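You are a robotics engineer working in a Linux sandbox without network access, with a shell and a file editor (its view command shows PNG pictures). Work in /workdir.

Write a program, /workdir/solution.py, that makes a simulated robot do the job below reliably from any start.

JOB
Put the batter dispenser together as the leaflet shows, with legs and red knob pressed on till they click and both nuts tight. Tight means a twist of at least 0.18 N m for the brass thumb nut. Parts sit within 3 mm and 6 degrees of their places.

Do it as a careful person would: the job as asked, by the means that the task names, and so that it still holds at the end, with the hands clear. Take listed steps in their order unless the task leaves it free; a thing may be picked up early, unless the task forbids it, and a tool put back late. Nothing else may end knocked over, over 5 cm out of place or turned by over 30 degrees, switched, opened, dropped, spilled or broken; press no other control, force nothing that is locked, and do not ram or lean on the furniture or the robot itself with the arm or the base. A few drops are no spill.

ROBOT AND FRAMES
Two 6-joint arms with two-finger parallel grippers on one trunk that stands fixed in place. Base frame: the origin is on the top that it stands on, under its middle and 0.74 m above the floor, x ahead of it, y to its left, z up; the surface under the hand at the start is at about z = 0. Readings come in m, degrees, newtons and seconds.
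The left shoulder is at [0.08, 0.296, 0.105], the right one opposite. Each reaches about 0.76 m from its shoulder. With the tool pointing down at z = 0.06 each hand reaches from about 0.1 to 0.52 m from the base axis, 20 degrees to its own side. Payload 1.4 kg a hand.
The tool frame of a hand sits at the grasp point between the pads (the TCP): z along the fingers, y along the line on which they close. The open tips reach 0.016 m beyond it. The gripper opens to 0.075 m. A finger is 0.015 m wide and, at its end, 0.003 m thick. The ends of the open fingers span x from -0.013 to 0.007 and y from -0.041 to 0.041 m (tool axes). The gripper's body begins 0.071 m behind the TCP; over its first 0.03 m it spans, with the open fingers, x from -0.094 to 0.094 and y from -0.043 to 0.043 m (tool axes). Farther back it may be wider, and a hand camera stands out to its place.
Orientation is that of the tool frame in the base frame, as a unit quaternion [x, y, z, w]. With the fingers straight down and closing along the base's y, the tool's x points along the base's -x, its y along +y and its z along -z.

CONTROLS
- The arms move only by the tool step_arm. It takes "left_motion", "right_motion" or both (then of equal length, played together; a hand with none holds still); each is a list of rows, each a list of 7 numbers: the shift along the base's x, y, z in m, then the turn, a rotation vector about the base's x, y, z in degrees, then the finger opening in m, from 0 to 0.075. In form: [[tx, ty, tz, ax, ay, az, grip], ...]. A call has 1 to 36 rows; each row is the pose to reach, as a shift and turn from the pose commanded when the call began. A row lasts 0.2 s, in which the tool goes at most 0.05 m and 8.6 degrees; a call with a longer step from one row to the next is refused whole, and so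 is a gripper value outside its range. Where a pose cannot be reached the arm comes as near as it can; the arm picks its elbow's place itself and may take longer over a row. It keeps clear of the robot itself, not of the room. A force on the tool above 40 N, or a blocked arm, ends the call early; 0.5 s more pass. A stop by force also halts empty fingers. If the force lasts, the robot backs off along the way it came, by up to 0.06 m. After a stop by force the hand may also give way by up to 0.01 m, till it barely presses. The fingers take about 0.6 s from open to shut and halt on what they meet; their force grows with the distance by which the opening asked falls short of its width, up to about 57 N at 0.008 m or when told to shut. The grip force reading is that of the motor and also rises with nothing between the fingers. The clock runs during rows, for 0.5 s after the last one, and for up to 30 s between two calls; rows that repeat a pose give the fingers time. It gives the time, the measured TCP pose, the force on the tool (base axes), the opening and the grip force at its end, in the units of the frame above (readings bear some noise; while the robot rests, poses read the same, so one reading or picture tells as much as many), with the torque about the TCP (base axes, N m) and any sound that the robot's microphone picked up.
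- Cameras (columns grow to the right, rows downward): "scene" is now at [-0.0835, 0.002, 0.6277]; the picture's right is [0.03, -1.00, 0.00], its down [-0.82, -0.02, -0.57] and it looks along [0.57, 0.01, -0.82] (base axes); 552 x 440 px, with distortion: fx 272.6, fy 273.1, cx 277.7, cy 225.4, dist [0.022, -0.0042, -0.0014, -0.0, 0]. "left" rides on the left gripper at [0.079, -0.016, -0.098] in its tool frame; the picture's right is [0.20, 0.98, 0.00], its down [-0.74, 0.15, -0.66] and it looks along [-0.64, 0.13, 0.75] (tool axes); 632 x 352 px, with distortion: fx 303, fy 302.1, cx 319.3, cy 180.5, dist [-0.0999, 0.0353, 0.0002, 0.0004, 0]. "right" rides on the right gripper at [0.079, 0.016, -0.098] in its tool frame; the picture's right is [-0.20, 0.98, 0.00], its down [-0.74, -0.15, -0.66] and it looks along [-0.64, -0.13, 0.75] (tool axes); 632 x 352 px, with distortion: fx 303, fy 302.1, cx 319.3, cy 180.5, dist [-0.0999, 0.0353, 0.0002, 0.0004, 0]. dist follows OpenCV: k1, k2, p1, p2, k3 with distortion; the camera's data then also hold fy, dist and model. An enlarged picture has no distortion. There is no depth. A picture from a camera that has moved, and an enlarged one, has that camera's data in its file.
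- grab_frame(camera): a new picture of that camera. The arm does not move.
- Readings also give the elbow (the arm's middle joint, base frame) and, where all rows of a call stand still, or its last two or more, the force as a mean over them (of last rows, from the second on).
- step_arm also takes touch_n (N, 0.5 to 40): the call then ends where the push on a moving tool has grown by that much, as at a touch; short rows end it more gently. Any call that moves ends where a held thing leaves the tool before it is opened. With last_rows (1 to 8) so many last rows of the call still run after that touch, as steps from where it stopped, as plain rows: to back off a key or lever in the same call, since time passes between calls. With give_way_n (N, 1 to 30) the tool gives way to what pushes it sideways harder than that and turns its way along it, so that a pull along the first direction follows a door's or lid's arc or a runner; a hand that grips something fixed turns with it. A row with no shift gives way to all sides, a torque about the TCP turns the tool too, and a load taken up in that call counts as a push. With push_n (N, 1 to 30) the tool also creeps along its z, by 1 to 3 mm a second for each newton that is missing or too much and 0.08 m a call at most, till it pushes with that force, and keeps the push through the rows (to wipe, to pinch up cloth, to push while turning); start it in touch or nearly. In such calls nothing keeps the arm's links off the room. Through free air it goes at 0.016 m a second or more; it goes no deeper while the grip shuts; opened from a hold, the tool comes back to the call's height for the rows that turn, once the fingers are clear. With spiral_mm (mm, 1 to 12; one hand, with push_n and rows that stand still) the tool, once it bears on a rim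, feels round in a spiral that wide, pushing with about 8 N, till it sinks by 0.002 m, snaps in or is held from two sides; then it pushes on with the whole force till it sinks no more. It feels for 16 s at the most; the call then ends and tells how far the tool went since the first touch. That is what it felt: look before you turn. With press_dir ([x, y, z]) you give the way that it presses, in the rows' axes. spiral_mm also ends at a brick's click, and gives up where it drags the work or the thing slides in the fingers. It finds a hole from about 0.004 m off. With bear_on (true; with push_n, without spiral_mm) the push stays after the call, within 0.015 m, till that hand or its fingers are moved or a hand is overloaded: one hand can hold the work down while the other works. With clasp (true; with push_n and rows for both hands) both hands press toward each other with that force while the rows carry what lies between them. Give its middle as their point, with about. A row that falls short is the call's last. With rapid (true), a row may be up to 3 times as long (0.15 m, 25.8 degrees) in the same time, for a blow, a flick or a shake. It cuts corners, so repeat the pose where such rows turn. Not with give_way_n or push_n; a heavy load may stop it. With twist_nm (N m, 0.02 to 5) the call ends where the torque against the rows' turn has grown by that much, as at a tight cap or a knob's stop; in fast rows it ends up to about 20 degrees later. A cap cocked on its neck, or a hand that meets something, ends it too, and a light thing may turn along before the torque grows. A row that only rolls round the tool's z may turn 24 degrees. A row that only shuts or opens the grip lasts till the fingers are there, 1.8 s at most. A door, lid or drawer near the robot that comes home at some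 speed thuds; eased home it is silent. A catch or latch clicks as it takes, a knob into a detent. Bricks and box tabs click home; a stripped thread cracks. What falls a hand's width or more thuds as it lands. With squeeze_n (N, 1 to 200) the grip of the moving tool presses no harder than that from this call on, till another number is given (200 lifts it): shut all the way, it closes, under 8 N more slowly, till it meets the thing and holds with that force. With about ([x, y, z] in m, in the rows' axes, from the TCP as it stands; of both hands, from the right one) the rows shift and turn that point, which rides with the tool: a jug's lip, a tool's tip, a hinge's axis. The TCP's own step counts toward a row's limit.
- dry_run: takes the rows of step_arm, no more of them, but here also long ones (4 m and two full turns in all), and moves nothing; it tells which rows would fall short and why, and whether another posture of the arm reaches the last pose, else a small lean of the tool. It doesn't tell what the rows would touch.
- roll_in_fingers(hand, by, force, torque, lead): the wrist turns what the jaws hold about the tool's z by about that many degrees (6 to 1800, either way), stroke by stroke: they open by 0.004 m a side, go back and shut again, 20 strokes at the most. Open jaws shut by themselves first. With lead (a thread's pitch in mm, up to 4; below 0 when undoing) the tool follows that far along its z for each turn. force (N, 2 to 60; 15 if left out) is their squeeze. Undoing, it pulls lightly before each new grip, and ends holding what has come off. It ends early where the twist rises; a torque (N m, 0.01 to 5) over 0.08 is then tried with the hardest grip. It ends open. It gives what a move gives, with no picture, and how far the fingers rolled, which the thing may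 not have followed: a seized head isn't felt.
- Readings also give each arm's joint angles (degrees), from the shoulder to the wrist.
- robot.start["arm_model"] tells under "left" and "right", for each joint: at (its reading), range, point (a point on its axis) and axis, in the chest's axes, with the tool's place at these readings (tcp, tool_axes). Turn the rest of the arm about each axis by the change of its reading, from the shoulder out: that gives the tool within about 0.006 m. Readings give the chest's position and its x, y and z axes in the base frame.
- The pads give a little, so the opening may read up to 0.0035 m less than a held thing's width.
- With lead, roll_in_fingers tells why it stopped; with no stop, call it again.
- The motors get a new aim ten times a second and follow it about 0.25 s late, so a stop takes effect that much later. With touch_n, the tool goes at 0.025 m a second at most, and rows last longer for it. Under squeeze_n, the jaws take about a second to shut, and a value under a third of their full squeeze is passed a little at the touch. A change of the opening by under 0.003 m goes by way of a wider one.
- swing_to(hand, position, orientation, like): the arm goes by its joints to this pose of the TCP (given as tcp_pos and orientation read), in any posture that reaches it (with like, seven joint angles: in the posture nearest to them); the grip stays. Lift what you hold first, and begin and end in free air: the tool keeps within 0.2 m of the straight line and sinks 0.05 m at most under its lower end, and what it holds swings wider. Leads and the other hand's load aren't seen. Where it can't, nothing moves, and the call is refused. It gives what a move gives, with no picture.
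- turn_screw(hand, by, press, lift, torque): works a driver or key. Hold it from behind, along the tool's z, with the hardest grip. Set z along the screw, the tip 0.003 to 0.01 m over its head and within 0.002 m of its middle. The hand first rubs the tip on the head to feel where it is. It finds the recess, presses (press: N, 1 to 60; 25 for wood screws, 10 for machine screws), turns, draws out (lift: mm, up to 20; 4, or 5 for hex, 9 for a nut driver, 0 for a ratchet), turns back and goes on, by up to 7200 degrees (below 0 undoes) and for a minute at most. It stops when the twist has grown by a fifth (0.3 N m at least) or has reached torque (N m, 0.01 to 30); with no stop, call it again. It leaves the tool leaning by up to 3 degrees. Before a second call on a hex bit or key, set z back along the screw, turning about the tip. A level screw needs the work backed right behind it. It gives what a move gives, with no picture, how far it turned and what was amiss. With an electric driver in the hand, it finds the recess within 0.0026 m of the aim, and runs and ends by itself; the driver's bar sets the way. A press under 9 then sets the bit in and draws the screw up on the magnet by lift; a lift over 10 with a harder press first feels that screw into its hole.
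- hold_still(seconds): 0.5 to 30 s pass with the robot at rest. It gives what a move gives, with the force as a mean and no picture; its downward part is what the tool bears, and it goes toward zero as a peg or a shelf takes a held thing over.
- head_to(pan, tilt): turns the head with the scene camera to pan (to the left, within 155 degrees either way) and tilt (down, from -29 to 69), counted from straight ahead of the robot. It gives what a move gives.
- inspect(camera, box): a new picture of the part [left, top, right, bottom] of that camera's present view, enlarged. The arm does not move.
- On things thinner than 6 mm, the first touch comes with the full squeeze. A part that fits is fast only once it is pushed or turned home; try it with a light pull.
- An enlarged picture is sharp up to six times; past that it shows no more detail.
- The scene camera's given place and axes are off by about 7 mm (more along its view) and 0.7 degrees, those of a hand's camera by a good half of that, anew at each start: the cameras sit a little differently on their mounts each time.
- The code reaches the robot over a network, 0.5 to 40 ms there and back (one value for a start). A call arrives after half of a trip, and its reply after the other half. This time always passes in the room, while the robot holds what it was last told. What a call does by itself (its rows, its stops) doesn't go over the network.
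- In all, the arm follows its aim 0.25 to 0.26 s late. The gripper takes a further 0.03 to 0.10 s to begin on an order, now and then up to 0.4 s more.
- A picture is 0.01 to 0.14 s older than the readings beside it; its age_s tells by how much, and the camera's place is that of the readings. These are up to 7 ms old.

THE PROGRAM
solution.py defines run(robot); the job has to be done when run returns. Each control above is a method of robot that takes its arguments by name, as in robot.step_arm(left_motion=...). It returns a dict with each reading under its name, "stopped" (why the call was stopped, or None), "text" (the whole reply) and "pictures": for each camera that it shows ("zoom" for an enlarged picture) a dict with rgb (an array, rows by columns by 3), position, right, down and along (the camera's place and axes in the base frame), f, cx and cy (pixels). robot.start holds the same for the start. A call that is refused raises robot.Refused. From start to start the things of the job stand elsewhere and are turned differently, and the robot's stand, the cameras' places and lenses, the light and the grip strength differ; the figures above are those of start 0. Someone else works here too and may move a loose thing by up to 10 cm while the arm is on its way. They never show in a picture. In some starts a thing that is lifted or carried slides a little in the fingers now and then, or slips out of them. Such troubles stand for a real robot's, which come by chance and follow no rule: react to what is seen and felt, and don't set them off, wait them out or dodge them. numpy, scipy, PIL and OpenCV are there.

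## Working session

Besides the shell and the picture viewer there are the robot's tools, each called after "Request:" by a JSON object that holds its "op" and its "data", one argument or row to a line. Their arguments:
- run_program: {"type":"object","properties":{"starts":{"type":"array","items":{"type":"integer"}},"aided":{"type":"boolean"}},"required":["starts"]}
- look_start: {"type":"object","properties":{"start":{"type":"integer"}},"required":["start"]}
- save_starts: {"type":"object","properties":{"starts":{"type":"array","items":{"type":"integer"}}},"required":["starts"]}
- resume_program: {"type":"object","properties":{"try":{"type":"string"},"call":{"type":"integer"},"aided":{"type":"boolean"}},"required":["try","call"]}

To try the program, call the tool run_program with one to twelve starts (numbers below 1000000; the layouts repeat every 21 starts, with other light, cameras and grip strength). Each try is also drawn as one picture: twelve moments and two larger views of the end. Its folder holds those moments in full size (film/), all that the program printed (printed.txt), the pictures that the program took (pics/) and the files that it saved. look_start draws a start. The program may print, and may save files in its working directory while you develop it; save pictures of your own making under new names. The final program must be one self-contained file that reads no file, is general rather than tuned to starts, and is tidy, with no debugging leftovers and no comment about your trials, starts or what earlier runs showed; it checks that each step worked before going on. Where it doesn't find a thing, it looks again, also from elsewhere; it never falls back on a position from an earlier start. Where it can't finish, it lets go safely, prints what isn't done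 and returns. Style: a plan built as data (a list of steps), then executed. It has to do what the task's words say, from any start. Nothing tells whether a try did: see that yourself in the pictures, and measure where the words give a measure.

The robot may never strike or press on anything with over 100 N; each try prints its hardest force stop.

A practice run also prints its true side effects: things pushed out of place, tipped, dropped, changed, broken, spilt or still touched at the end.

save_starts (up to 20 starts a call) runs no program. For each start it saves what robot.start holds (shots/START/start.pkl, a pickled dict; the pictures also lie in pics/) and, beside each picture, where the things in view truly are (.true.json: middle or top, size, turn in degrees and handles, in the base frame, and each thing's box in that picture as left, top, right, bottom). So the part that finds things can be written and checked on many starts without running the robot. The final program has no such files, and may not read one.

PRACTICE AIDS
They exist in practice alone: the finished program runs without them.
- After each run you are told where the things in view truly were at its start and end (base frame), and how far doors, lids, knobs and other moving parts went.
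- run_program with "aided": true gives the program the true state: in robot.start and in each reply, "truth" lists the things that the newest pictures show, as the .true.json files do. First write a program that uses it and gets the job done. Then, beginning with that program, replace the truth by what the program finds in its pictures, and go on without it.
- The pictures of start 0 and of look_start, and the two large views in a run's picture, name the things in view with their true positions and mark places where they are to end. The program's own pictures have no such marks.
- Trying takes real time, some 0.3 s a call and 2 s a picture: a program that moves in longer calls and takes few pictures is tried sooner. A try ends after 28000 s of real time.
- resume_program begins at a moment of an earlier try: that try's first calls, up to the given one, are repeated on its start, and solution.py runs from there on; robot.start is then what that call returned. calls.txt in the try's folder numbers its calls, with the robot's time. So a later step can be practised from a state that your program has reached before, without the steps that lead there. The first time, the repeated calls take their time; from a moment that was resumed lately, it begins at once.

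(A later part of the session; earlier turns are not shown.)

```bash
cd /workdir && sed -n 1330,1800p solution.py
```

```text
                    self.examine(camera, kind, point, turn)

    def confirm(self, view, thing, like):
        """Notes that a loose thing has gone if its mark is plainly missing from its place."""
        table = self.table
        group = table.group(thing)
        if thing.T[2, 3] > 0.005 or thing.kind == "block" and not any(t.kind == "plunger" for t in group):
            return
        point = (thing.T @ PLUNGER_IN_BLOCK if thing.kind == "block" else thing.T)[:3, 3] + 0.02 * UP
        uv = view.pixel(apply(inv(view.T), point))
        blockers = table.blockers(self.head, group)
        sides = [point + MARKS[thing.part].outer * MM * rz(a)[0] for a in (0, 90, 180, 270)]
        if (uv < 10).any() or (uv > view.size - 10).any() or any(hidden(p, view.T[:3, 3], blockers) for p in sides):
            return
        near = norm(GRID - point[:2], axis=2) < (0.06 if thing.kind == "rest" else 0.012)
        if near.any() and like[near].max() < 0.2:
            table.miss(thing)

    def examine(self, camera, kind, point, turn):
        """Takes a close look at a spot and lists the thing if it is there."""
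        table, mark = self.table, MARKS[kind]
        view = camera.look(point, mark.width * MM)
        gone = sorted((t for t in table.all(kind) if not t.sure), key=lambda t: norm(t.T[:3, 3] - point))
        group = table.group(gone[0]) if gone else [Thing(kind, pose(), kind == "base")]
        thing, origin = group[0], pose([-BLOCK_HOLES[3] * MM * (kind == "block"), 0, 0])
        solids = [s.moved(inv(thing.T)) for t in group if t.kind != "funnel" or t.fitted for s in t.solids()]
        laden = kind == "rest" and (len(group) > 1 or not table.all("funnel"))
        if kind == "block" and not gone:
            solids += moved(SHAPES["plunger"], PLUNGER_IN_BLOCK)
        elif laden:
            solids += SHAPES["funnel"][:1]
        start, blockers = pose(point * [1, 1, 0], rz(turn)), table.blockers(camera)
        reach = 0.012 + mark.outer * MM * (1 if kind == "rest" else 0.15)
        if gone and kind in TOPPLING:
            thing.kind, sight = find_lying(view, kind, start, ON_TABLE, reach, blockers)
        else:
            sight = find_turned(view, moved(solids, origin), turned(start, mark.turns), ON_TABLE, reach, blockers)
        if not sight:
            return
        move = view.floor(sight.T) @ origin @ inv(thing.T)
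        for t in group:
            t.T, t.sure, t.strayed = move @ t.T, True, bool(gone)
        if not gone:
            table.things.append(thing)
        if kind == "base" and not gone:
            self.level_head(view, sight, thing.T)
        elif kind == "block" and not gone:
            table.things += [Thing("plunger", thing.T @ PLUNGER_IN_BLOCK)]
            table.things += [Thing("leg", thing.T @ T) for T in LEGS_IN_BLOCK]
            self.find_leaflet()
        elif laden:
            self.find_funnel(camera, thing)

    def level_head(self, view, sight, T):
        """Corrects the scene camera's pose so that the base stands level on the table."""
        cover = carried(doubt((5, 5, 7), 0.5), inv(sight.T) @ view.T)
        free = doubt((100, 100, 0.3), (0.05, 0.05, 10))
        gain = cover @ np.linalg.inv(cover + free + np.linalg.inv(sight.info) * 4)
        step = sight.T @ twist(gain @ untwist(inv(sight.T) @ T)) @ inv(sight.T)
        self.head.error = inv(self.head.given) @ step @ view.T
        self.table.all("base")[0].T = pose((step @ sight.T)[:3, 3] * [1, 1, 0], T[:3, :3])

    def find_funnel(self, camera, rest):
        """Finds which way the funnel is turned on its rest."""
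        table = self.table
        view = camera.look(rest.T[:3, 3] + 0.09 * UP, 0.3)
        cover = doubt(5, (1, 1, 8))
        blockers = table.blockers(camera, table.all("funnel"))
        sight = find_turned(view, SHAPES["funnel"], turned(rest.T, ROUND), cover, 0.006, blockers)
        if sight:
            table.things = [t for t in table.things if t.kind != "funnel"]
            table.things.append(Thing("funnel", pose(rest.T[:3, 3], rz(heading(sight.T[:3, 0])))))
        else:
            table.miss(rest)

    def find_leaflet(self):
        """The leaflet stands somewhere behind the block, facing the robot."""
        table = self.table
        behind = table.all("block")[0].T[:3, 3] + [0.18, 0.07, 0]
        view = self.head.look(behind + 0.1 * UP, 0.8)
        guesses = [pose(behind + [0, y, 0], rz(-90 + turn)) for y in (-0.1, 0, 0.1) for turn in (-5, 0, 5)]
        sight = view.locate(SHAPES["leaflet"], guesses, doubt((60, 60, 5), (0.5, 0.5, 5)), 0.07, tries=6)
        if sight.score > SEEN:
            table.things = [t for t in table.things if t.kind != "leaflet"] + [Thing("leaflet", view.floor(sight.T))]


# ---------------------------------------------------------------- getting ready

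def rise(arm, top=0.235):
    """Lifts the hand straight up from where it stands, leaning it outward as far as the wrist needs."""
    T, qs, tilt = arm.tool(), [], 0
    out = rz(heading(T[:3, 3] - shoulder(arm.side)))
    for z in np.arange(T[2, 3], top, 0.008):
        for tilt in np.arange(tilt, 60, 0.5):
            q = arm.solve(pose([T[0, 3], T[1, 3], z], out @ ry(-tilt) @ out.T @ T[:3, :3]))
            if slack(q) > min(4, slack(arm.q()) - 0.1):
                qs.append(q)
                break
    if qs:
        arm.follow(qs, 0.5)


def viewpoints(arm, point, swings, rolls=(0,), distances=(0.23, 0.28, 0.34, 0.42)):
    """Joint readings from which the hand camera looks past the fingertips at a point."""
    out, ray = heading(point - shoulder(arm.side)), unit([-0.45, 0.1 * arm.side, 0.89])
    for roll, swing, tilt, distance in product(rolls, swings, (8, 20, 32, 44), distances):
        R = tool_pose(point, out + swing, tilt)[:3, :3] @ Rotation.from_rotvec(roll * ray, degrees=True).as_matrix()
        q = arm.solve(pose(point - R @ (arm.mount[:3, 3] + distance * ray), R))
        if slack(q) > 8:
            yield q


def has_view(table, arm, q, point, others=(None,)):
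    """Whether an arm is in the clear at q and sees a point, wherever the other arm is."""
    other = table.rig.other(arm)
    blockers, eye = table.solids([other.held]) + FEET + other.blockers(arm), (arm.frames(q)[3] @ arm.mount)[:3, 3]
    return arm.trust(q) > 0.5 and not hidden(point + 0.02 * unit(eye - point), eye, blockers) \
        and all(table.clearance(arm, [q], OPEN, other=other)[0][0] > 0.05 for other in others)


def unlike(found, count):
    """Some of the joint readings, as unlike each other as can be."""
    chosen = found[:1]
    while len(chosen) < min(count, len(found)):
        chosen.append(max(found, key=lambda q: norm(q - np.array(chosen), axis=1).min()))
    return chosen[:1] + sorted(chosen[1:], key=lambda q: q[4])


def find_fingers(arm):
    """Finds how the camera sits on the hand from where it sees the fingers."""
    given, cover, shots = inv(arm.given_mount), carried(doubt((2.5, 2.5, 6), 0.25), arm.given_mount), []
    for opening in (0.03, OPEN):
        arm.jaws(opening)
        view = arm.look(apply(arm.tool(), [0, 0, -0.006]), 0.06)
        view.T = pose()
        shots.append((view, fingers(arm.value("gripper_width"))))
    first = [view.locate(solids, view.depths(given, 0.006), cover, 0.012, tries=6) for view, solids in shots]
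    start = max(first, key=lambda s: s.score).T
    sights = [view.refine(solids, start, given, cover) for view, solids in shots]
    found = min(s.score for s in sights) > 0.42
    if found:
        arm.mount = inv(fuse(given, cover, sights))
    return found


def calibrate(table, arm):
    """Learns an arm's error from views of the base."""
    base = table.all("base")[0]
    middle, mounted = apply(base.T, [0, 0.01, 0.01]), False
    arm.records, arm.error, over = [], np.zeros(9), middle + 0.02 * UP
    found = [q for q in viewpoints(arm, over, (0, 20, -20, 40, -40), distances=(0.23, 0.28, 0.34))
             if has_view(table, arm, q, over)]
    for q in unlike(found, 7):
        table.go(arm, q)
        mounted = mounted or find_fingers(arm)
        view = arm.look(middle, 0.3 if len(arm.records) < 2 else 0.22)
        wide = 1 / (1 + len(arm.records))
        cover = carried(doubt(3 + 20 * wide, 0.5 + 4 * wide), inv(base.T) @ view.T)
        rolls = (0, -4, 4) if wide > 0.4 else (0,)
        guesses = [view.T @ pose(R=rz(roll)) @ inv(view.T) @ base.T for roll in rolls]
        sight = view.locate(SHAPES["base"], guesses, cover, 0.01 + 0.06 * wide, table.blockers(arm, [base]), 5)
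        if sight.score > 0.45:
            arm.learn(sight, base.T)
    table.park(arm)
    view = table.rig.head.look(middle, 0.25)
    sight = view.locate(SHAPES["base"], [base.T], ON_TABLE, 0.012, table.blockers(table.rig.head, [base]))
    if sight.score < SEEN or norm(between(base.T, view.floor(sight.T)) / [7 * MM, 7 * MM, 1, 1, 1, 3]) > 1:
        arm.records = []
        raise table.miss(base)
    if not mounted or len(arm.records) < 3:
        arm.records = []
        raise Setback(f"the {arm.name} hand's camera doesn't find its fingers and the base")


# ---------------------------------------------------------------- measuring at close range

FAINT, PLAIN = 0.3, 0.45
SLIPS = [(12, 0), (0, 10), (0, -10), (0, 20), (0, -20)]  # millimetres downward, degrees about the jaws' line
Look = namedtuple("Look", "camera view blur")


def post_watcher(table, arm, point, poses):
    """Sends the other arm to where its camera sees a point from the side while this one works there."""
    watcher, others = table.rig.other(arm), [arm.solve(T) for T in poses]
    across = np.cross(unit(point - arm.pose()[:3, 3]), UP)

    def worth(q):
        ray = point - (watcher.frames(q)[3] @ watcher.mount)[:3, 3]
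        return abs(unit(ray) @ unit(across)) - norm(ray) - abs(unit(ray)[2] + 0.5)

    found = sorted(viewpoints(watcher, point, range(-90, 91, 15), (0, 35, -35, 70, -70)), key=worth, reverse=True)
    for q in found[:200]:
        if has_view(table, watcher, q, point, others):
            table.go(watcher, q)
            return [watcher]
    return []


def anchored(table, cameras, anchors, point, width):
    """Views whose poses are corrected by where they show the anchors, with the doubt left in each."""
    solids, looks = [s for t in anchors for s in t.solids()], []
    play = 0.7 if anchors[0].fitted else 10
    for camera in cameras:
        view, fixed = camera.look(point, width), camera is table.rig.head
        cover = doubt(2, 0.25, view.T[:3, 3]) if fixed else doubt(3, 0.7, view.T[:3, 3])
        cover = cover + doubt((play, play, 0.7), (0.3, 0.3, 1), anchors[0].T[:3, 3])
        sight = view.locate(solids, [pose()], cover, 0.014 + 2 * play * MM, table.blockers(camera, anchors))
        if sight.score > SEEN:
            view.T = inv(sight.T) @ view.T
            if not fixed:
                camera.local = inv(sight.T) @ camera.local
            blur = np.linalg.inv(np.linalg.inv(cover) + sight.info) + doubt(0.4 if fixed else 0.25, 0.15, point)
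            looks.append(Look(camera, view, blur))
    if not looks:
        raise table.miss(anchors[0])
    return looks


def triangulate(table, thing, looks, cover, holder=None):
    """Finds a thing in several views. The holder's own view tells how it sits in the fingers, the
    others also where the hand is. Returns both corrections, and the best score among the views."""
    T, x, best = thing.T, np.zeros(12), 0
    stray = next((look.blur for look in looks if look.camera is holder), doubt(3, 0.7, T[:3, 3]))
    cover = block_diag(carried(stray, inv(T)) * bool(holder), cover)
    for camera, view, blur in looks:
        H = np.c_[np.eye(6) * (camera is not holder), np.eye(6)]
        guess = T @ twist(H @ x)
        spread = H @ cover @ H.T + (doubt(0.25, 0.2) if camera is holder else carried(blur, inv(T)))
        guesses = turned(guess, (0, -3, 3) if thing.kind in ("ring", "funnel") else (0,))
        sight = view.locate(SHAPES[thing.kind], guesses, 2 * spread + doubt(0.5, 0.3), 0.015,
                            table.blockers(camera, [thing]))
        if merit_of(sight, guess, 2 * spread + doubt(0.5, 0.3)) > FAINT:
            gain = cover @ H.T @ blurred(sight.info, spread)
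            x, cover = x + gain @ untwist(inv(guess) @ sight.T), cover - gain @ H @ cover
            best = max(best, sight.score)
    return twist(x[:6]), twist(x[6:]), best


def measure(table, arm, looks):
    """Finds where the held part is against the anchors. If it isn't plain to see, it may have slipped."""
    def find(mm, degrees):
        grip = pose(-mm * MM * arm.tool()[2, :3], ry(degrees)) @ arm.grip
        part.T = T = arm.tool() @ grip
        play = carried(doubt((2.5, 0.8, 2.5), (0.7, 3.5, 0.7)), inv(grip)) + doubt(0, (0, 0, 1.5))
        stray, slid, score = triangulate(table, part, looks, play, arm)
        return score, T @ stray @ inv(T) @ arm.local, grip @ slid

    part = arm.held
    found = find(0, 0)
    if found[0] < PLAIN:
        other = max((find(*slip) for slip in SLIPS), key=lambda f: f[0])
        found = other if other[0] > max(found[0] + 0.08, FOUND) else found
    score, arm.local, arm.grip = found
    part.T = arm.tool() @ arm.grip
    return score > 0


def find_standing(table, thing, looks):
    """Where a thing that stands free is against the anchors, or None if it is not seen."""
    _, off, score = triangulate(table, thing, looks, doubt(1.5, 1.5))
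    return thing.T @ off if score else None


# ---------------------------------------------------------------- taking and leaving parts

ROUND_PARTS = ("cup", "leg", "plunger", "nut", "nut on its head", "knob")
VIEW_WIDTH = {"cup": 0.09, "leg": 0.2, "ring": 0.16, "funnel": 0.2, "plunger": 0.2, "bar": 0.13, "nut": 0.05,
              "knob": 0.05}
ROCKING = [(5, 0), (8, 0), (5, -6), (5, 6), (6, -12), (6, 12), (12, 0)]  # newtons, degrees


def spot(table, arm, thing, point, mm):
    """Finds a thing with the hand's camera, some `mm` from where it is thought to be."""
    view = arm.look(point, VIEW_WIDTH[thing.part] + 4 * mm * MM)
    group = [thing] if thing.fitted else table.group(thing)
    solids = [s.moved(inv(thing.T)) for t in group for s in t.solids()]
    round_, first = len(group) == 1 and thing.kind in ROUND_PARTS, mm > 5
    cover = doubt((mm, mm, min(0.6 * mm, 6)), (0.5, 0.5, 0.1 if round_ else min(mm / 2, 5)))
    guesses = turned(thing.T, (0, -8, 8, -16, 16) if first and thing.kind not in ROUND_PARTS else (0,))
    blockers = table.blockers(arm, group)
    sight = view.locate(solids, guesses, cover, 3 * mm * MM, blockers, 5)
    seen = sight.score > (0.47 if mm > 10 else FAINT)
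    if first and thing.kind == "ring":
        sight = view.best_turn(solids, sight, cover, blockers)
        seen = sight.score > FOUND and abs(between(thing.T, sight.T)[5]) < 25
    if seen:
        level = thing.T if thing.fitted else shifted(thing.T, between(thing.T, sight.T) * [1, 1, 0, 0, 0, 1])
        arm.local, move = level @ inv(sight.T) @ arm.local, level @ inv(thing.T)
        for t in group:
            t.T = move @ t.T
    return seen


def check_lie(table, arm, thing):
    """Makes sure from near by that a part lies in the way that it seemed to."""
    view = arm.look(thing.T[:3, 3], VIEW_WIDTH[thing.part] + 0.02)
    cover, blockers = doubt((5, 5, 3), (0.5, 0.5, 5)), table.blockers(arm, [thing])
    kind, sight = find_lying(view, thing.part, thing.T, cover, 0.015, blockers)
    if sight and kind != thing.kind:
        thing.kind, thing.T = kind, view.floor(sight.T, thing.T[2, 3])
        raise Setback(f"that is a {kind}")


def holds(arm, kind):
    width = arm.value("gripper_width")
    return abs(width - HANDLING[kind].width) < 0.004 and width > 0.0012


def backed(T, distance):
    return T @ pose(-distance * UP)


def hover(table, arm, thing, grasp):
    """Takes the open hand to where it has a grasp straight ahead."""
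    arm.opening, far = HANDLING[thing.kind].opening, 0.045
    while far < 0.13:
        q = arm.solve(backed(thing.T @ grasp, far + 0.015))
        if slack(q) < 5 or table.clearance(arm, [q], arm.opening, [thing])[0][0] < 0.012:
            break
        far += 0.015
    table.reach(arm, backed(thing.T @ grasp, far))


def close_in(table, arm, thing, grasp, passed=False):
    """Brings the open fingers round a thing by sight. Of a rod, little may show from afar; of a bar
    that is `passed` end on, little from near."""
    needed = (1, 2) if thing.kind in ("leg", "plunger") else (0,) if passed else (0, 1, 2)
    stages = (((7, 10, 18), (0.04,)), ((5,), (0.02, 0.008)), ((2,), (0.003, 0)), ((1.5,), ()))
    for stage, (spreads, backs) in enumerate(stages):
        seen = thing.sure and any(spot(table, arm, thing, (thing.T @ grasp)[:3, 3], mm) for mm in spreads)
        if not thing.sure or stage in needed and not seen:
            raise table.miss(thing)
        for back in backs:
            arm.shift(backed(thing.T @ grasp, back))
        if stage == 0 and thing.strayed and thing.part in TOPPLING and not (passed or thing.fitted):
            check_lie(table, arm, thing)
    arm.settle(thing.T @ grasp)


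def grip(table, arm, thing, grasp):
    arm.jaws(0.0)
    if not holds(arm, thing.kind):
        let_go(arm, thing.kind)
        raise table.miss(thing)
    off = untwist(inv(arm.tool()) @ thing.T @ grasp)
    arm.held, arm.grip = thing, twist(off * [1, 0, 1, 0, 1, 0]) @ inv(grasp)


def take_over(table, giver, hold):
    """Takes a part out of the other hand."""
    thing, grasp = giver.held, pose(R=rz(hold.turns[0])) @ hold.grasp
    thing.T, giver.held = giver.tool() @ giver.grip, None
    try:
        hover(table, hold.arm, thing, grasp)
        close_in(table, hold.arm, thing, grasp, passed=True)
        grip(table, hold.arm, thing, grasp)
    except Setback:
        giver.held, thing.sure = thing, True
        table.park(hold.arm)
        raise
    let_go(giver, thing.kind)


def let_go(arm, kind):
    arm.jaws(HANDLING[kind].opening)
    arm.held = None
    arm.shift(arm.tool() @ BACK_OFF)


def release(arm):
    arm.held.T = arm.tool() @ arm.grip
    let_go(arm, arm.held.kind)


def height(arm, goal):
    return (arm.tool() @ arm.grip)[2, 3] - goal[2, 3]


def line_up(table, arm, goal, entry, look):
    """Brings the held part down until it is about to enter its place, measuring on the way."""
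    for clear in ((0.02, 0.012, 0.008), (0.004, 0.002)):
        if height(arm, goal) < entry + 0.012 and clear[-1] > 0.005:
            continue
        if not measure(table, arm, look()):
            raise Setback(f"the {arm.held.kind} is not seen in the hand")
        for gap in clear:
            if height(arm, goal) > entry + gap or gap < 0.01:
                arm.shift(raised(goal, entry + gap) @ inv(arm.grip))
    for _ in range(3):
        off = between(arm.tool() @ arm.grip, goal)
        if norm(off[:2]) > 0.8 * MM:
            arm.shift(raised(goal, height(arm, goal)) @ inv(arm.grip))


def enter(arm, goal, entry):
    """Lowers the held part lightly into the mouth of its place. If it lands on the rim instead, it
    rubs round in growing circles. Tells whether it has dropped in."""
    low = raised(arm.aimed(), entry - 0.006 - height(arm, goal))
    arm.glide(low, 0.1)
    landed = arm.tool()
    for radius in (1.8 * MM, 3 * MM, 4.2 * MM):
        if height(arm, goal) < entry - 0.003:
            break
        circle = [pose(radius * rz(a)[:, 0]) @ low for a in range(0, 391, 30)] + [low] * 2
        arm.send([chain(arm.side, arm.solve(T))[3] for T in circle])
    found = between(landed, arm.tool())[:3] * [1, 1, 0]
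    if norm(found) > MM:
        arm.glide(pose(found) @ low)
    return height(arm, goal) < entry - 0.003


def press(arm, goal, seat):
    """Lowers the held part home. While it has not come there, it is pressed harder and rocked about
    its foot, since it may sit askew in the fingers."""
    def home(within):
        return arm.rig.clicked() if seat.clicks else height(arm, goal) < within

    end, foot = raised(arm.aimed(), -height(arm, goal)), pose(goal[:3, 3])
    for beyond in seat.pushes:
        if not home(1.2 * MM):
            arm.glide(raised(end, -beyond * MM), 0.1)
    for force, angle in ROCKING if seat.clicks else ():
        if not home(0) and height(arm, goal) > -0.005:
            arm.bear(shifted(foot, np.r_[0, 0, -0.003, angle * end[:3, 1]]) @ inv(foot) @ end, force)
    return home(3.5 * MM)


def relax(arm):
    """Takes the push off the tool."""
    arm.glide(arm.tool())


def withdraw(arm, goal, clear):
    """Lifts the held part straight up until it is `clear` over its goal."""
    relax(arm)
    arm.shift(raised(arm.tool(), max(clear - height(arm, goal), 0)))


def lay_down(arm, spot):
    """Lowers the held part until the table bears it, at a spot or just as it hangs, and lets go."""
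    thing, T = arm.held, arm.tool() @ arm.grip
    if spot is None:
        spot = raised(T, -apply(T, skin(thing.kind))[:, 2].min())
    arm.glide(shifted(arm.aimed(), between(arm.tool(), raised(spot, -0.012) @ inv(arm.grip))), 0.1)
    relax(arm)
    release(arm)
    thing.T = pose(thing.T[:3, 3] * [1, 1, 0] + spot[2, 3] * UP, align(thing.T[:3, 2], spot[:3, 2]) @ thing.T[:3, :3])


def misplaced(T, goal, margin):
    """Whether a part lies farther from its goal than `margin` times 3 mm or 6 degrees."""
    return norm(between(goal, T)[:3]) > margin * 3 * MM or lean(inv(goal) @ T) > margin * 6


def insert(table, arm, goal, seat, look):
    """Tries once to bring the held part home; tells whether it is there."""
    arm.rig.heard = ""
    for entry in seat.entries:
        line_up(table, arm, goal, entry, look)
        if not enter(arm, goal, entry):
            return False
    if not press(arm, goal, seat):
        return False
    relax(arm)
    if not seat.clicks:
        measure(table, arm, look())
    return seat.clicks or height(arm, goal) < 2.5 * MM and not misplaced(arm.held.T, goal, 2)


# ---------------------------------------------------------------- screwing a nut down
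```

```bash
cd /workdir && sed -n 1800,2271p solution.py
```

```text
TIGHT = 0.3
THREAD = 6.2 * MM
MOST_TURNS = 10


def widest_swing(table, nut, seated):
    """The arm and grasp that can turn a nut farthest in one stroke, and the angle of that stroke."""
    options, grasps = [], HANDLING["nut"].grasps
    for arm in table.rig.arms:
        turns = heading(nut.T[:3, 3] - shoulder(arm.side)) + np.arange(90, -91, -6)
        ratings = [rate(table, arm, nut, Site(T, 0.004), grasps, turns) for T in (nut.T, seated)]
        for grasp, merits in zip(grasps, np.min(ratings, axis=0)):
            for run in np.split(np.arange(len(turns)), np.flatnonzero(merits < 0.3)):
                run = turns[run[merits[run] >= 0.3]]
                if len(run) > 4:
                    options.append((arm, pose(R=rz(run[0])) @ grasp, run[0] - run[-1], tilt_of(grasp)))
    if not options:
        raise Setback("no room to turn the nut")
    return max(options, key=lambda o: o[2] - 1.5 * abs(o[3] - 42))[:3]


def screw_down(table, arm, nut, grasp, swing):
    """Turns a nut stroke by stroke, the tilted hand swinging round its axis, until two strokes in a
    row meet the twist of a tight nut. The fingers stand open round the nut before and after."""
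    axis, drift = arm.aimed() @ inv(grasp), np.zeros(3)

    def stroke(first, last, **options):
        """Gripping, the hand follows the nut down; open, it keeps well above the bar."""
        shares = np.linspace(first, last, 2 + int(20 * abs(last - first)))
        heights = np.full(len(shares), -MM) if options else 3 * MM * np.minimum(4 * shares, 1)
        poses = [pose(k * drift + z * UP) @ axis @ pose(R=rz(-k * swing)) @ grasp for k, z in zip(shares, heights)]
        return arm.follow([arm.solve(T) for T in poses], 0.8 if options else 1.0, **options)

    def offset():
        between_pads = pose((arm.tool() @ inv(grasp))[:3, 3])
        view = arm.look(between_pads[:3, 3] + 0.006 * UP, 0.06)
        sight = view.locate(SHAPES["nut"], view.depths(between_pads, 0.005), doubt(3, 0.3), 0.01,
                            table.blockers(arm, [nut]), 5)
        if sight.score < FAINT:
            raise Setback("the nut is not between the fingers")
        return sight.T[:3, 3] - between_pads[:3, 3]

    stroke(0, 1)
    far = offset() + 3 * MM * UP
    stroke(1, 0)
    drift = far - offset()
    torques, tight = [], 0
    for _ in range(int(MOST_TURNS * 360 / swing)):
        off = offset()
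        axis = pose(0.8 * off) @ axis
        if norm(off) > 1.2 * MM:
            stroke(0, 0)
        arm.jaws(0.0)
        if not holds(arm, "nut"):
            raise Setback("the fingers have missed the nut")
        stopped = stroke(0, 1, twist_nm=TIGHT)
        torques.append(arm.value("ft_torque")[2])
        tight = tight + 1 if stopped or torques[-1] - min(np.median(torques), 0.15) > TIGHT else 0
        share, now = 1, arm.aimed() @ inv(grasp)
        if stopped:
            share = np.clip(-wrap(heading((inv(axis) @ now)[:3, 0])) / swing, 0, 1)
            axis = pose(now[:3, 3] - share * drift + MM * UP, axis[:3, :3])
        arm.jaws(HANDLING["nut"].opening)
        if tight == 2:
            return
        stroke(share, 0)
    raise Setback("the nut doesn't get tight")


# ---------------------------------------------------------------- the job

# Where the parts belong, in the base's frame (millimetres, and a turn).
PLACES = {
    "base": [(0, 0, 0, 0)], "cup": [(0, 0, 10.4, 0)], "leg": [(*s, 12, 0) for s in SOCKETS],
    "ring": [(0, 0, 129.3, 0)], "funnel": [(0, 0, 66.3, 0)], "plunger": [(0, 0, 71.6, 0)],
    "bar": [(0, 0, 181.3, 90)], "nut": [(*s, 191.4 + THREAD / MM, 0) for s in STUDS], "knob": [(0, 0, 209.6, 0)],
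}
# How a part is set in: what it sits on, the heights over its place at which it meets that and from
# which it is lowered, the things to aim by, the width and height of the view that shows them, how
# many millimetres beyond its place the soft arm aims, push by push, and whether it clicks.
Seat = namedtuple("Seat", "on entries drop anchors width lift pushes clicks")
LIGHT, FIRM = (2, 8), (3, 10)
SEATS = {
    "cup": Seat("base", (0.005,), 0.03, ("base",), 0.17, 0.005, LIGHT, False),
    "leg": Seat("base", (0.012,), 0.038, ("base", "cup"), 0.15, 0.022, FIRM, True),
    "ring": Seat("base", (0.012,), 0.035, ("base", "cup", "leg"), 0.24, -0.018, LIGHT, False),
    "funnel": Seat("ring", (0.015,), 0.085, ("ring",), 0.22, 0.085, LIGHT, False),
    "plunger": Seat("funnel", (0.018,), 0.125, ("funnel",), 0.2, 0.11, LIGHT, False),
    "bar": Seat("funnel", (0.038, 0.023), 0.056, ("funnel", "plunger"), 0.17, 0.018, LIGHT, False),
    "nut": Seat("funnel", (0.0057,), 0.026, ("funnel", "plunger", "bar"), 0.1, -0.002, (1,), False),
    "knob": Seat("plunger", (0.01,), 0.03, ("funnel", "plunger", "bar", "nut"), 0.14, 0.0, FIRM, True),
}
STANDS = {
    "funnel": Seat("rest", (0.015,), 0.09, ("rest",), 0.22, 0.085, LIGHT, False),
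    "leg": Seat("block", (0.012,), 0.038, ("block",), 0.25, 0.012, LIGHT, False),
    "plunger": Seat("block", (0.018,), 0.042, ("block",), 0.25, 0.018, LIGHT, False),
}
# Poses on a stand in which a part can be left for a while; small parts can be gripped more aslant from there.
PERCHES = {"funnel": turned(pose(), range(0, 360, 15)), "leg": LEGS_IN_BLOCK, "plunger": [PLUNGER_IN_BLOCK],
           **dict.fromkeys(("nut", "knob"), [pose([x, 0, 0.022]) for x in (-0.048, 0, 0.048)])}
FREE_SPOTS = list(product(np.arange(0.14, 0.56, 0.05), np.arange(-0.24, 0.25, 0.06)))
MEETINGS = [pose(p, rz(yaw)) for p in product((0.24, 0.32, 0.4), (-0.16, -0.08, 0, 0.08, 0.16), (0.13, 0.19, 0.25))
            for yaw in (70, 90, 110)]
GOOD_HOLD = 0.3


def places(kind):
    return [pose(np.array(p[:3]) * MM, rz(p[3])) for p in PLACES[kind]]


def upright(T):
    return pose(T[:3, 3], rz(heading(T[:3, 0])))


class Job:
    def __init__(self, robot):
        self.rig = Rig(robot)
        self.table = Table(self.rig)
        self.survey = Survey(self.table)
        self.noted = set()

    def count(self, what):
        """How many there are by now of what a step of the plan brings about."""
        if what == "calibrated arm":
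            return sum(bool(arm.records) for arm in self.rig.arms)
        if what == "tight nut":
            return sum(nut.tight for nut in self.table.all("nut", True))
        return len(self.table.all(what, True)) + (what in self.noted)

    def holder(self):
        return next((arm for arm in self.rig.arms if arm.held), None)

    def know(self, *kinds):
        """Makes sure that the base and a loose thing of each of the kinds are where the table has them."""
        def lacking():
            return self.survey.missing(["base"]) + [k for k in kinds if not self.loose(k)]

        for arm in self.rig.arms:
            arm.local = pose()
        self.survey.glance()
        if lacking():
            self.survey.update(["base", *kinds])
        if lacking():
            raise Setback(f"can't find the {lacking()[0]}")

    def loose(self, kind):
        return [t for t in self.table.all(kind, False) if t.sure]

    def goals(self, kind):
        """The places that are still open for a part; of a leg's, the one farthest from the block."""
        table, on = self.table, SEATS[kind].on
        under = table.all(on, True)[0].T @ inv(places(on)[0])
        goals = [upright(under @ T) for T in places(kind)]
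        goals = [g for g in goals if all(norm(g[:3, 3] - t.T[:3, 3]) > 0.03 for t in table.all(kind, True))]
        if kind == "leg":
            start = shoulder(np.sign(table.all("block")[0].T[1, 3]))
            return [max(goals, key=lambda g: norm(g[:3, 3] - start))]
        return goals

    def built(self):
        """The dispenser as it will stand, up to the plunger."""
        base = self.table.all("base")[0].T
        return [Thing(kind, base @ T, True) for kind in ("leg", "ring", "funnel", "plunger") for T in places(kind)]

    def roomy(self, thing, poses, others):
        """The poses, at most 30, in which a part has most room."""
        points = np.array([apply(T, skin(thing.kind)) for T in poses])
        room = gaps(np.pad(points, ((0, 0), (0, 0), (0, 1))), others + FEET).min(1)
        order = np.argsort(-room - self.table.random.uniform(0, 0.01, len(room)))
        return [poses[i] for i in order if room[i] > 0.02][:30]

    def spots(self, thing):
        """Poses in which a part can be left for a while, on the table and on its stand."""
        table, found = self.table, []
        if thing.kind not in STANDS:
            yaws = (0,) if thing.kind in ROUND_PARTS else (0, 45, 90, 135)
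            others = table.solids([thing]) + [s for t in self.built() for s in t.solids()]
            found += self.roomy(thing, [pose([x, y, 0], rz(yaw)) for x, y in FREE_SPOTS for yaw in yaws], others)
        for stand in table.all(RIDES_ON.get(thing.kind, "block")) if thing.kind in PERCHES else ():
            found += self.roomy(thing, [stand.T @ T for T in PERCHES[thing.kind]], table.solids([thing, stand]))
        return found

    @contextmanager
    def foreseeing(self):
        """For the time being, the table holds the dispenser as it will stand."""
        now, built = self.table.things, self.built()
        self.table.things = [t for t in now if all(t.kind != part.kind for part in built)] + built
        try:
            yield
        finally:
            self.table.things = now

    def hold_for(self, thing, start, goal=None, drop=None):
        sites = [Site(start, HANDLING[thing.kind].lift)]
        if goal is not None:
            sites.append(Site(goal, drop or SEATS[thing.kind].drop))
        return best_hold(self.table, thing, sites, self.rig.arms)

    def choose(self, kind):
        """The part, hold and goal that serve best for the next part of a kind."""
        options = [(thing, self.hold_for(thing, thing.T, goal), goal)
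                   for goal in self.goals(kind) for thing in self.loose(kind)]
        return max(options, key=lambda o: o[1].merit)

    def reachable(self, arm, poses, drop):
        """The one of some poses, turned as suits best, to which the part can be taken as it is held."""
        turns = HANDLING[arm.held.kind].turns
        merits = np.array([rate(self.table, arm, arm.held, Site(T, drop), [inv(arm.grip)], turns)[0] for T in poses])
        if len(poses) and merits.max() > 0:
            i, j = np.unravel_index(merits.argmax(), merits.shape)
            return poses[i] @ pose(R=rz(turns[j]))
        return None

    def fetch(self, thing, hold):
        table, arm = self.table, hold.arm
        grasp = pose(R=rz(hold.turns[0])) @ hold.grasp
        table.park(self.rig.other(arm))
        hover(table, arm, thing, grasp)
        self.survey.glance()
        close_in(table, arm, thing, grasp)
        grip(table, arm, thing, grasp)
        arm.shift(raised(arm.tool(), HANDLING[thing.kind].lift + 0.006))

    def views(self, cameras, goal, seat):
        anchors = [t for kind in seat.anchors for t in self.table.all(kind, kind not in RIDES_ON.values())]
        return anchored(self.table, cameras, anchors, goal[:3, 3] + UP * seat.lift, seat.width)

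    def watch(self, arm, goal, seat, poses):
        """Posts the other arm beside a goal; returns a function that takes anchored views of the goal."""
        watcher = post_watcher(self.table, arm, goal[:3, 3] + UP * (seat.lift + 0.006), poses)
        return lambda: self.views([*watcher, arm, self.rig.head], goal, seat)

    def set_in(self, arm, goal, seat):
        """Carries the held part to its goal, sets it in by sight, and measures where it has come to rest."""
        table, thing, end = self.table, arm.held, goal @ inv(arm.grip)
        table.reach(arm, raised(end, seat.drop))
        look = self.watch(arm, goal, seat, [arm.tool(), end, end @ BACK_OFF])
        try:
            for _ in range(4):
                if insert(table, arm, goal, seat, look):
                    break
                withdraw(arm, goal, seat.entries[0] + 0.016)
            else:
                raise Setback(f"the {thing.kind} doesn't go home")
        except Setback:
            withdraw(arm, goal, seat.drop)
            raise
        release(arm)
        thing.T, thing.fitted = goal, seat is SEATS[thing.kind]
        found = goal if seat.clicks else find_standing(table, thing, look())
        if found is None:
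            thing.fitted = thing.sure = False
            raise Setback(f"the {thing.kind} has not stayed in its place")
        if misplaced(found, goal, 1.5):
            thing.T, thing.fitted = found, False
            raise Setback(f"the {thing.kind} doesn't sit right")
        if thing.kind in ("cup", "ring", "funnel"):
            thing.T = found

    def set_aside(self, arm, spots=None):
        """Leaves the held part on its stand or on the table."""
        thing, stand = arm.held, STANDS.get(arm.held.kind)
        if stand:
            self.know(stand.on)
        spot = self.reachable(arm, spots or self.spots(thing), stand.drop if stand else 0.025)
        if spot is None:
            raise Setback(f"no room to put the {thing.kind} down")
        if stand:
            self.set_in(arm, spot, stand)
            self.table.miss(thing)
        else:
            self.table.reach(arm, raised(spot, 0.025) @ inv(arm.grip))
            lay_down(arm, spot)

    def put_by(self, thing, onward):
        """Moves a part to a spot that suits what comes next, as rated by `onward`; tells whether there is one."""
        lift, options = HANDLING[thing.kind].lift, []
        for spot in self.spots(thing):
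            merit = onward(spot)
            if merit > 0:
                hold = self.hold_for(thing, thing.T, spot, lift)
                options.append((min(hold.merit, merit), hold, spot))
                if options[-1][0] > 0.6:
                    break
        merit, hold, spot = max(options, key=lambda o: o[0], default=(0, None, None))
        if merit > 0:
            self.fetch(thing, hold)
            if thing.kind in STANDS:
                spot = min(self.spots(thing), key=lambda T: norm(T - spot), default=spot)
            self.set_aside(hold.arm, [spot])
        return merit > 0

    def turn_over(self, thing):
        """Gives a fallen part a quarter turn toward standing upright."""
        hold = self.hold_for(thing, thing.T)
        if not hold.arm:
            raise Setback(f"no way to take the {thing.kind}")
        self.fetch(thing, hold)
        spots = [T for spot in self.spots(thing)[:10] for T in turned(spot, range(0, 360, 45))]
        self.set_aside(hold.arm, [T @ FALLEN[thing.kind].tipped for T in spots])
        thing.sure = False

    def hand_over(self, bar, goal):
        """Gets the bar into a hand that leans farther than it could over the table, by way of the other hand."""
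        table, end = self.table, Site(goal, SEATS["bar"].drop)
        taker = best_hold(table, bar, [end], self.rig.arms, TAKING).arm or self.rig.arms[0]
        giver = self.rig.other(taker)

        def giving(*poses):
            return best_hold(table, bar, [Site(T, 0.02) for T in poses], [giver], GIVING)

        def taking(T):
            return best_hold(table, bar, [Site(T, 0.02), end], [taker], TAKING)

        meeting = max(self.roomy(bar, MEETINGS, table.solids([bar])),
                      key=lambda T: min(giving(T).merit, taking(T).merit))
        if taking(meeting).arm and giving(bar.T, meeting).merit < GOOD_HOLD:
            self.put_by(bar, lambda T: giving(T, meeting).merit)
        hold = giving(bar.T, meeting)
        if not hold.arm or not taking(meeting).arm:
            raise Setback("no way to carry the bar")
        self.fetch(bar, hold)
        table.reach(giver, meeting @ pose(R=rz(hold.turns[1])) @ hold.grasp)
        hold = taking(giver.tool() @ giver.grip)
        if not hold.arm:
            raise Setback("no way to take the bar over")
        take_over(table, giver, hold)
        table.park(giver)

    def recover(self):
        """After a setback, notes what has left the fingers and frees an arm that has fallen short."""
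        for arm in self.rig.arms:
            if arm.held and not holds(arm, arm.held.kind):
                arm.held.sure, arm.held = False, None
            if arm.balked:
                with suppress(*TROUBLE):
                    arm.retreat()

    def give_up(self):
        """Puts down what is held and takes the hands away, as far as that can be done."""
        for way in (self.set_aside, self.set_aside, lambda arm: lay_down(arm, None)):
            with suppress(*TROUBLE):
                self.recover()
                if self.holder():
                    way(self.holder())
        for arm in self.rig.arms:
            with suppress(*TROUBLE):
                self.table.park(arm)

    # ---- the steps of the plan

    def get_ready(self, _):
        if not self.table.things:
            for arm in self.rig.arms:
                rise(arm)
        self.survey.update(["base"])
        self.know()
        for arm in self.rig.arms:
            if not arm.records:
                calibrate(self.table, arm)

    def make_room(self, what):
        """Moves small parts that could not be taken up once the dispenser stands beside them."""
        if self.holder():
            self.set_aside(self.holder())
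        for kind in ("bar", "nut", "knob"):
            self.know()
            if self.survey.missing([kind]):
                self.survey.update([kind])
            for thing in self.loose(kind):
                def later(T):
                    with self.foreseeing():
                        return self.hold_for(thing, T).merit

                if later(thing.T) < min(0.8, self.hold_for(thing, thing.T).merit - 0.2):
                    self.put_by(thing, later)
        self.noted.add(what)

    def fit(self, kind):
        """Fetches a part, by way of a spot where it is gripped anew if need be, and sets it in."""
        if not self.holder():
            self.know(kind)
            for thing in self.loose(kind):
                if thing.kind in FALLEN:
                    return self.turn_over(thing)
            thing, hold, goal = self.choose(kind)
            if hold.merit < GOOD_HOLD and self.put_by(thing, lambda T: self.hold_for(thing, T, goal).merit):
                self.know(kind)
                thing, hold, goal = self.choose(kind)
            if hold.merit < GOOD_HOLD and kind == "bar":
                self.hand_over(thing, goal)
            elif hold.arm:
                self.fetch(thing, hold)
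            else:
                raise Setback(f"no way to carry the {kind}")
        arm = self.holder()
        self.know()
        goal = self.reachable(arm, self.goals(kind), SEATS[kind].drop) if arm.held.kind == kind else None
        if goal is None:
            self.set_aside(arm)
            raise Setback(f"the {kind} has to be gripped anew")
        self.set_in(arm, goal, SEATS[kind])

    def tighten(self, _):
        """Screws down the nut that sits loose on its stud, and checks that it has come down on the bar."""
        table = self.table
        self.know()
        nut = next(t for t in table.all("nut", True) if not t.tight)
        nut.T, top = pose(nut.T[:3, 3]), table.all("bar")[0].T[2, 3] + 0.01
        arm, grasp, swing = widest_swing(table, nut, pose(np.r_[nut.T[:2, 3], top]))
        table.park(self.rig.other(arm))
        hover(table, arm, nut, grasp)
        if find_standing(table, nut, self.views([arm, self.rig.head], nut.T, SEATS["nut"])) is None:
            nut.fitted = nut.sure = False
            raise Setback("the nut has left its stud")
        close_in(table, arm, nut, grasp)
        try:
            screw_down(table, arm, nut, grasp, swing)
        finally:
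            let_go(arm, "nut")
        seated = pose(np.r_[nut.T[:2, 3], top])
        nut.T = raised(seated, 1.5 * MM)
        found = find_standing(table, nut, self.watch(arm, nut.T, SEATS["nut"], [arm.tool()])())
        if found is None or misplaced(found, seated, 0.8):
            nut.T[2, 3] = (nut.T if found is None else found)[2, 3]
            raise Setback("the nut has not come down on the bar")
        nut.T, nut.tight = seated, True

    def stand_back(self, what):
        for arm in self.rig.arms:
            self.table.park(arm)
        self.noted.add(what)


# A step is done once there are `count` of `what`.
Step = namedtuple("Step", "title action what count")
PLAN = [
    Step("find the base and calibrate the arms", Job.get_ready, "calibrated arm", 2),
    Step("set the cup into its seat", Job.fit, "cup", 1),
    Step("clear the room round the base", Job.make_room, "room", 1),
    *[Step(f"press in leg {n}", Job.fit, "leg", n) for n in (1, 2, 3)],
    Step("lay the ring on the legs", Job.fit, "ring", 1),
    Step("hang the funnel in the ring", Job.fit, "funnel", 1),
    Step("stand the plunger in the funnel", Job.fit, "plunger", 1),
    Step("lay the bar over plunger and studs", Job.fit, "bar", 1),
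    Step("set nut 1 on its stud", Job.fit, "nut", 1),
    Step("tighten nut 1", Job.tighten, "tight nut", 1),
    Step("set nut 2 on its stud", Job.fit, "nut", 2),
    Step("tighten nut 2", Job.tighten, "tight nut", 2),
    Step("press on the knob", Job.fit, "knob", 1),
    Step("take the hands away", Job.stand_back, "hands clear", 1),
]
ATTEMPTS = 10


def run(robot):
    """Takes the first step that is not done, again and again; after a setback it looks and tries anew."""
    job, attempts = Job(robot), Counter()
    while left := [step for step in PLAN if job.count(step.what) < step.count]:
        step = left[0]
        attempts[step] += 1
        if attempts[step] > ATTEMPTS:
            job.give_up()
            print("Not done:", "; ".join(step.title for step in left))
            return
        try:
            step.action(job, step.what)
        except TROUBLE as setback:
            print(f"{step.title}: {setback}")
            job.recover()
    print("The dispenser is assembled.")
```

```bash
cd /workdir; ls runs/045_start122/pics | wc -l; ls runs/045_start122/pics | tail -5; grep -n "left the tool" runs/045_start122/calls.txt runs/045_start117/calls.txt | cut -c1-300; head -5 runs/045_start122/calls.txt | cut -c1-300; ls src dev tools
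```

```text
1244
995_zoom.png
997_zoom.json
997_zoom.png
999_zoom.json
999_zoom.png
1 2.4 s step_arm
2 4.5 s step_arm
3 7.8 s step_arm
4 11.2 s step_arm
5 12.3 s head_to
dev:
__pycache__
ba.py
core.py
cover.py
cover2.py
dry.npy
e1.py
e2.py
e3.py
e4.py
e5.py
e6.py
e7.py
ed.py
err1.py
err2.py
feas.py
fitbase.py
fitfinger.py
fitparts.py
fitshape.py
full.py
hook.py
k.py
layouts.pkl
mklay.py
n.py
p1.py
p2.py
p3.py
p4.py
p5.py
plansim.py
r.py
replay.py
t1.py
t2.py
t3.py
t3.txt
t4.py
t5.py
t89.py
t94.py
t96.py
tlie.py
tsurvey.py
u.py
vis.py
which.txt
wt.py
x.py

src:
10_geometry.py
20_shapes.py
30_vision.py
40_robot.py
50_table.py
60_grasps.py
70_survey.py
75_calibrate.py
78_measure.py
80_skills.py
90_plan.py

tools:
lg.py
mont.py
names.py
ov.py
pl.py
raw.py
rawm.py
sh.py
stat.py
wide.py
```

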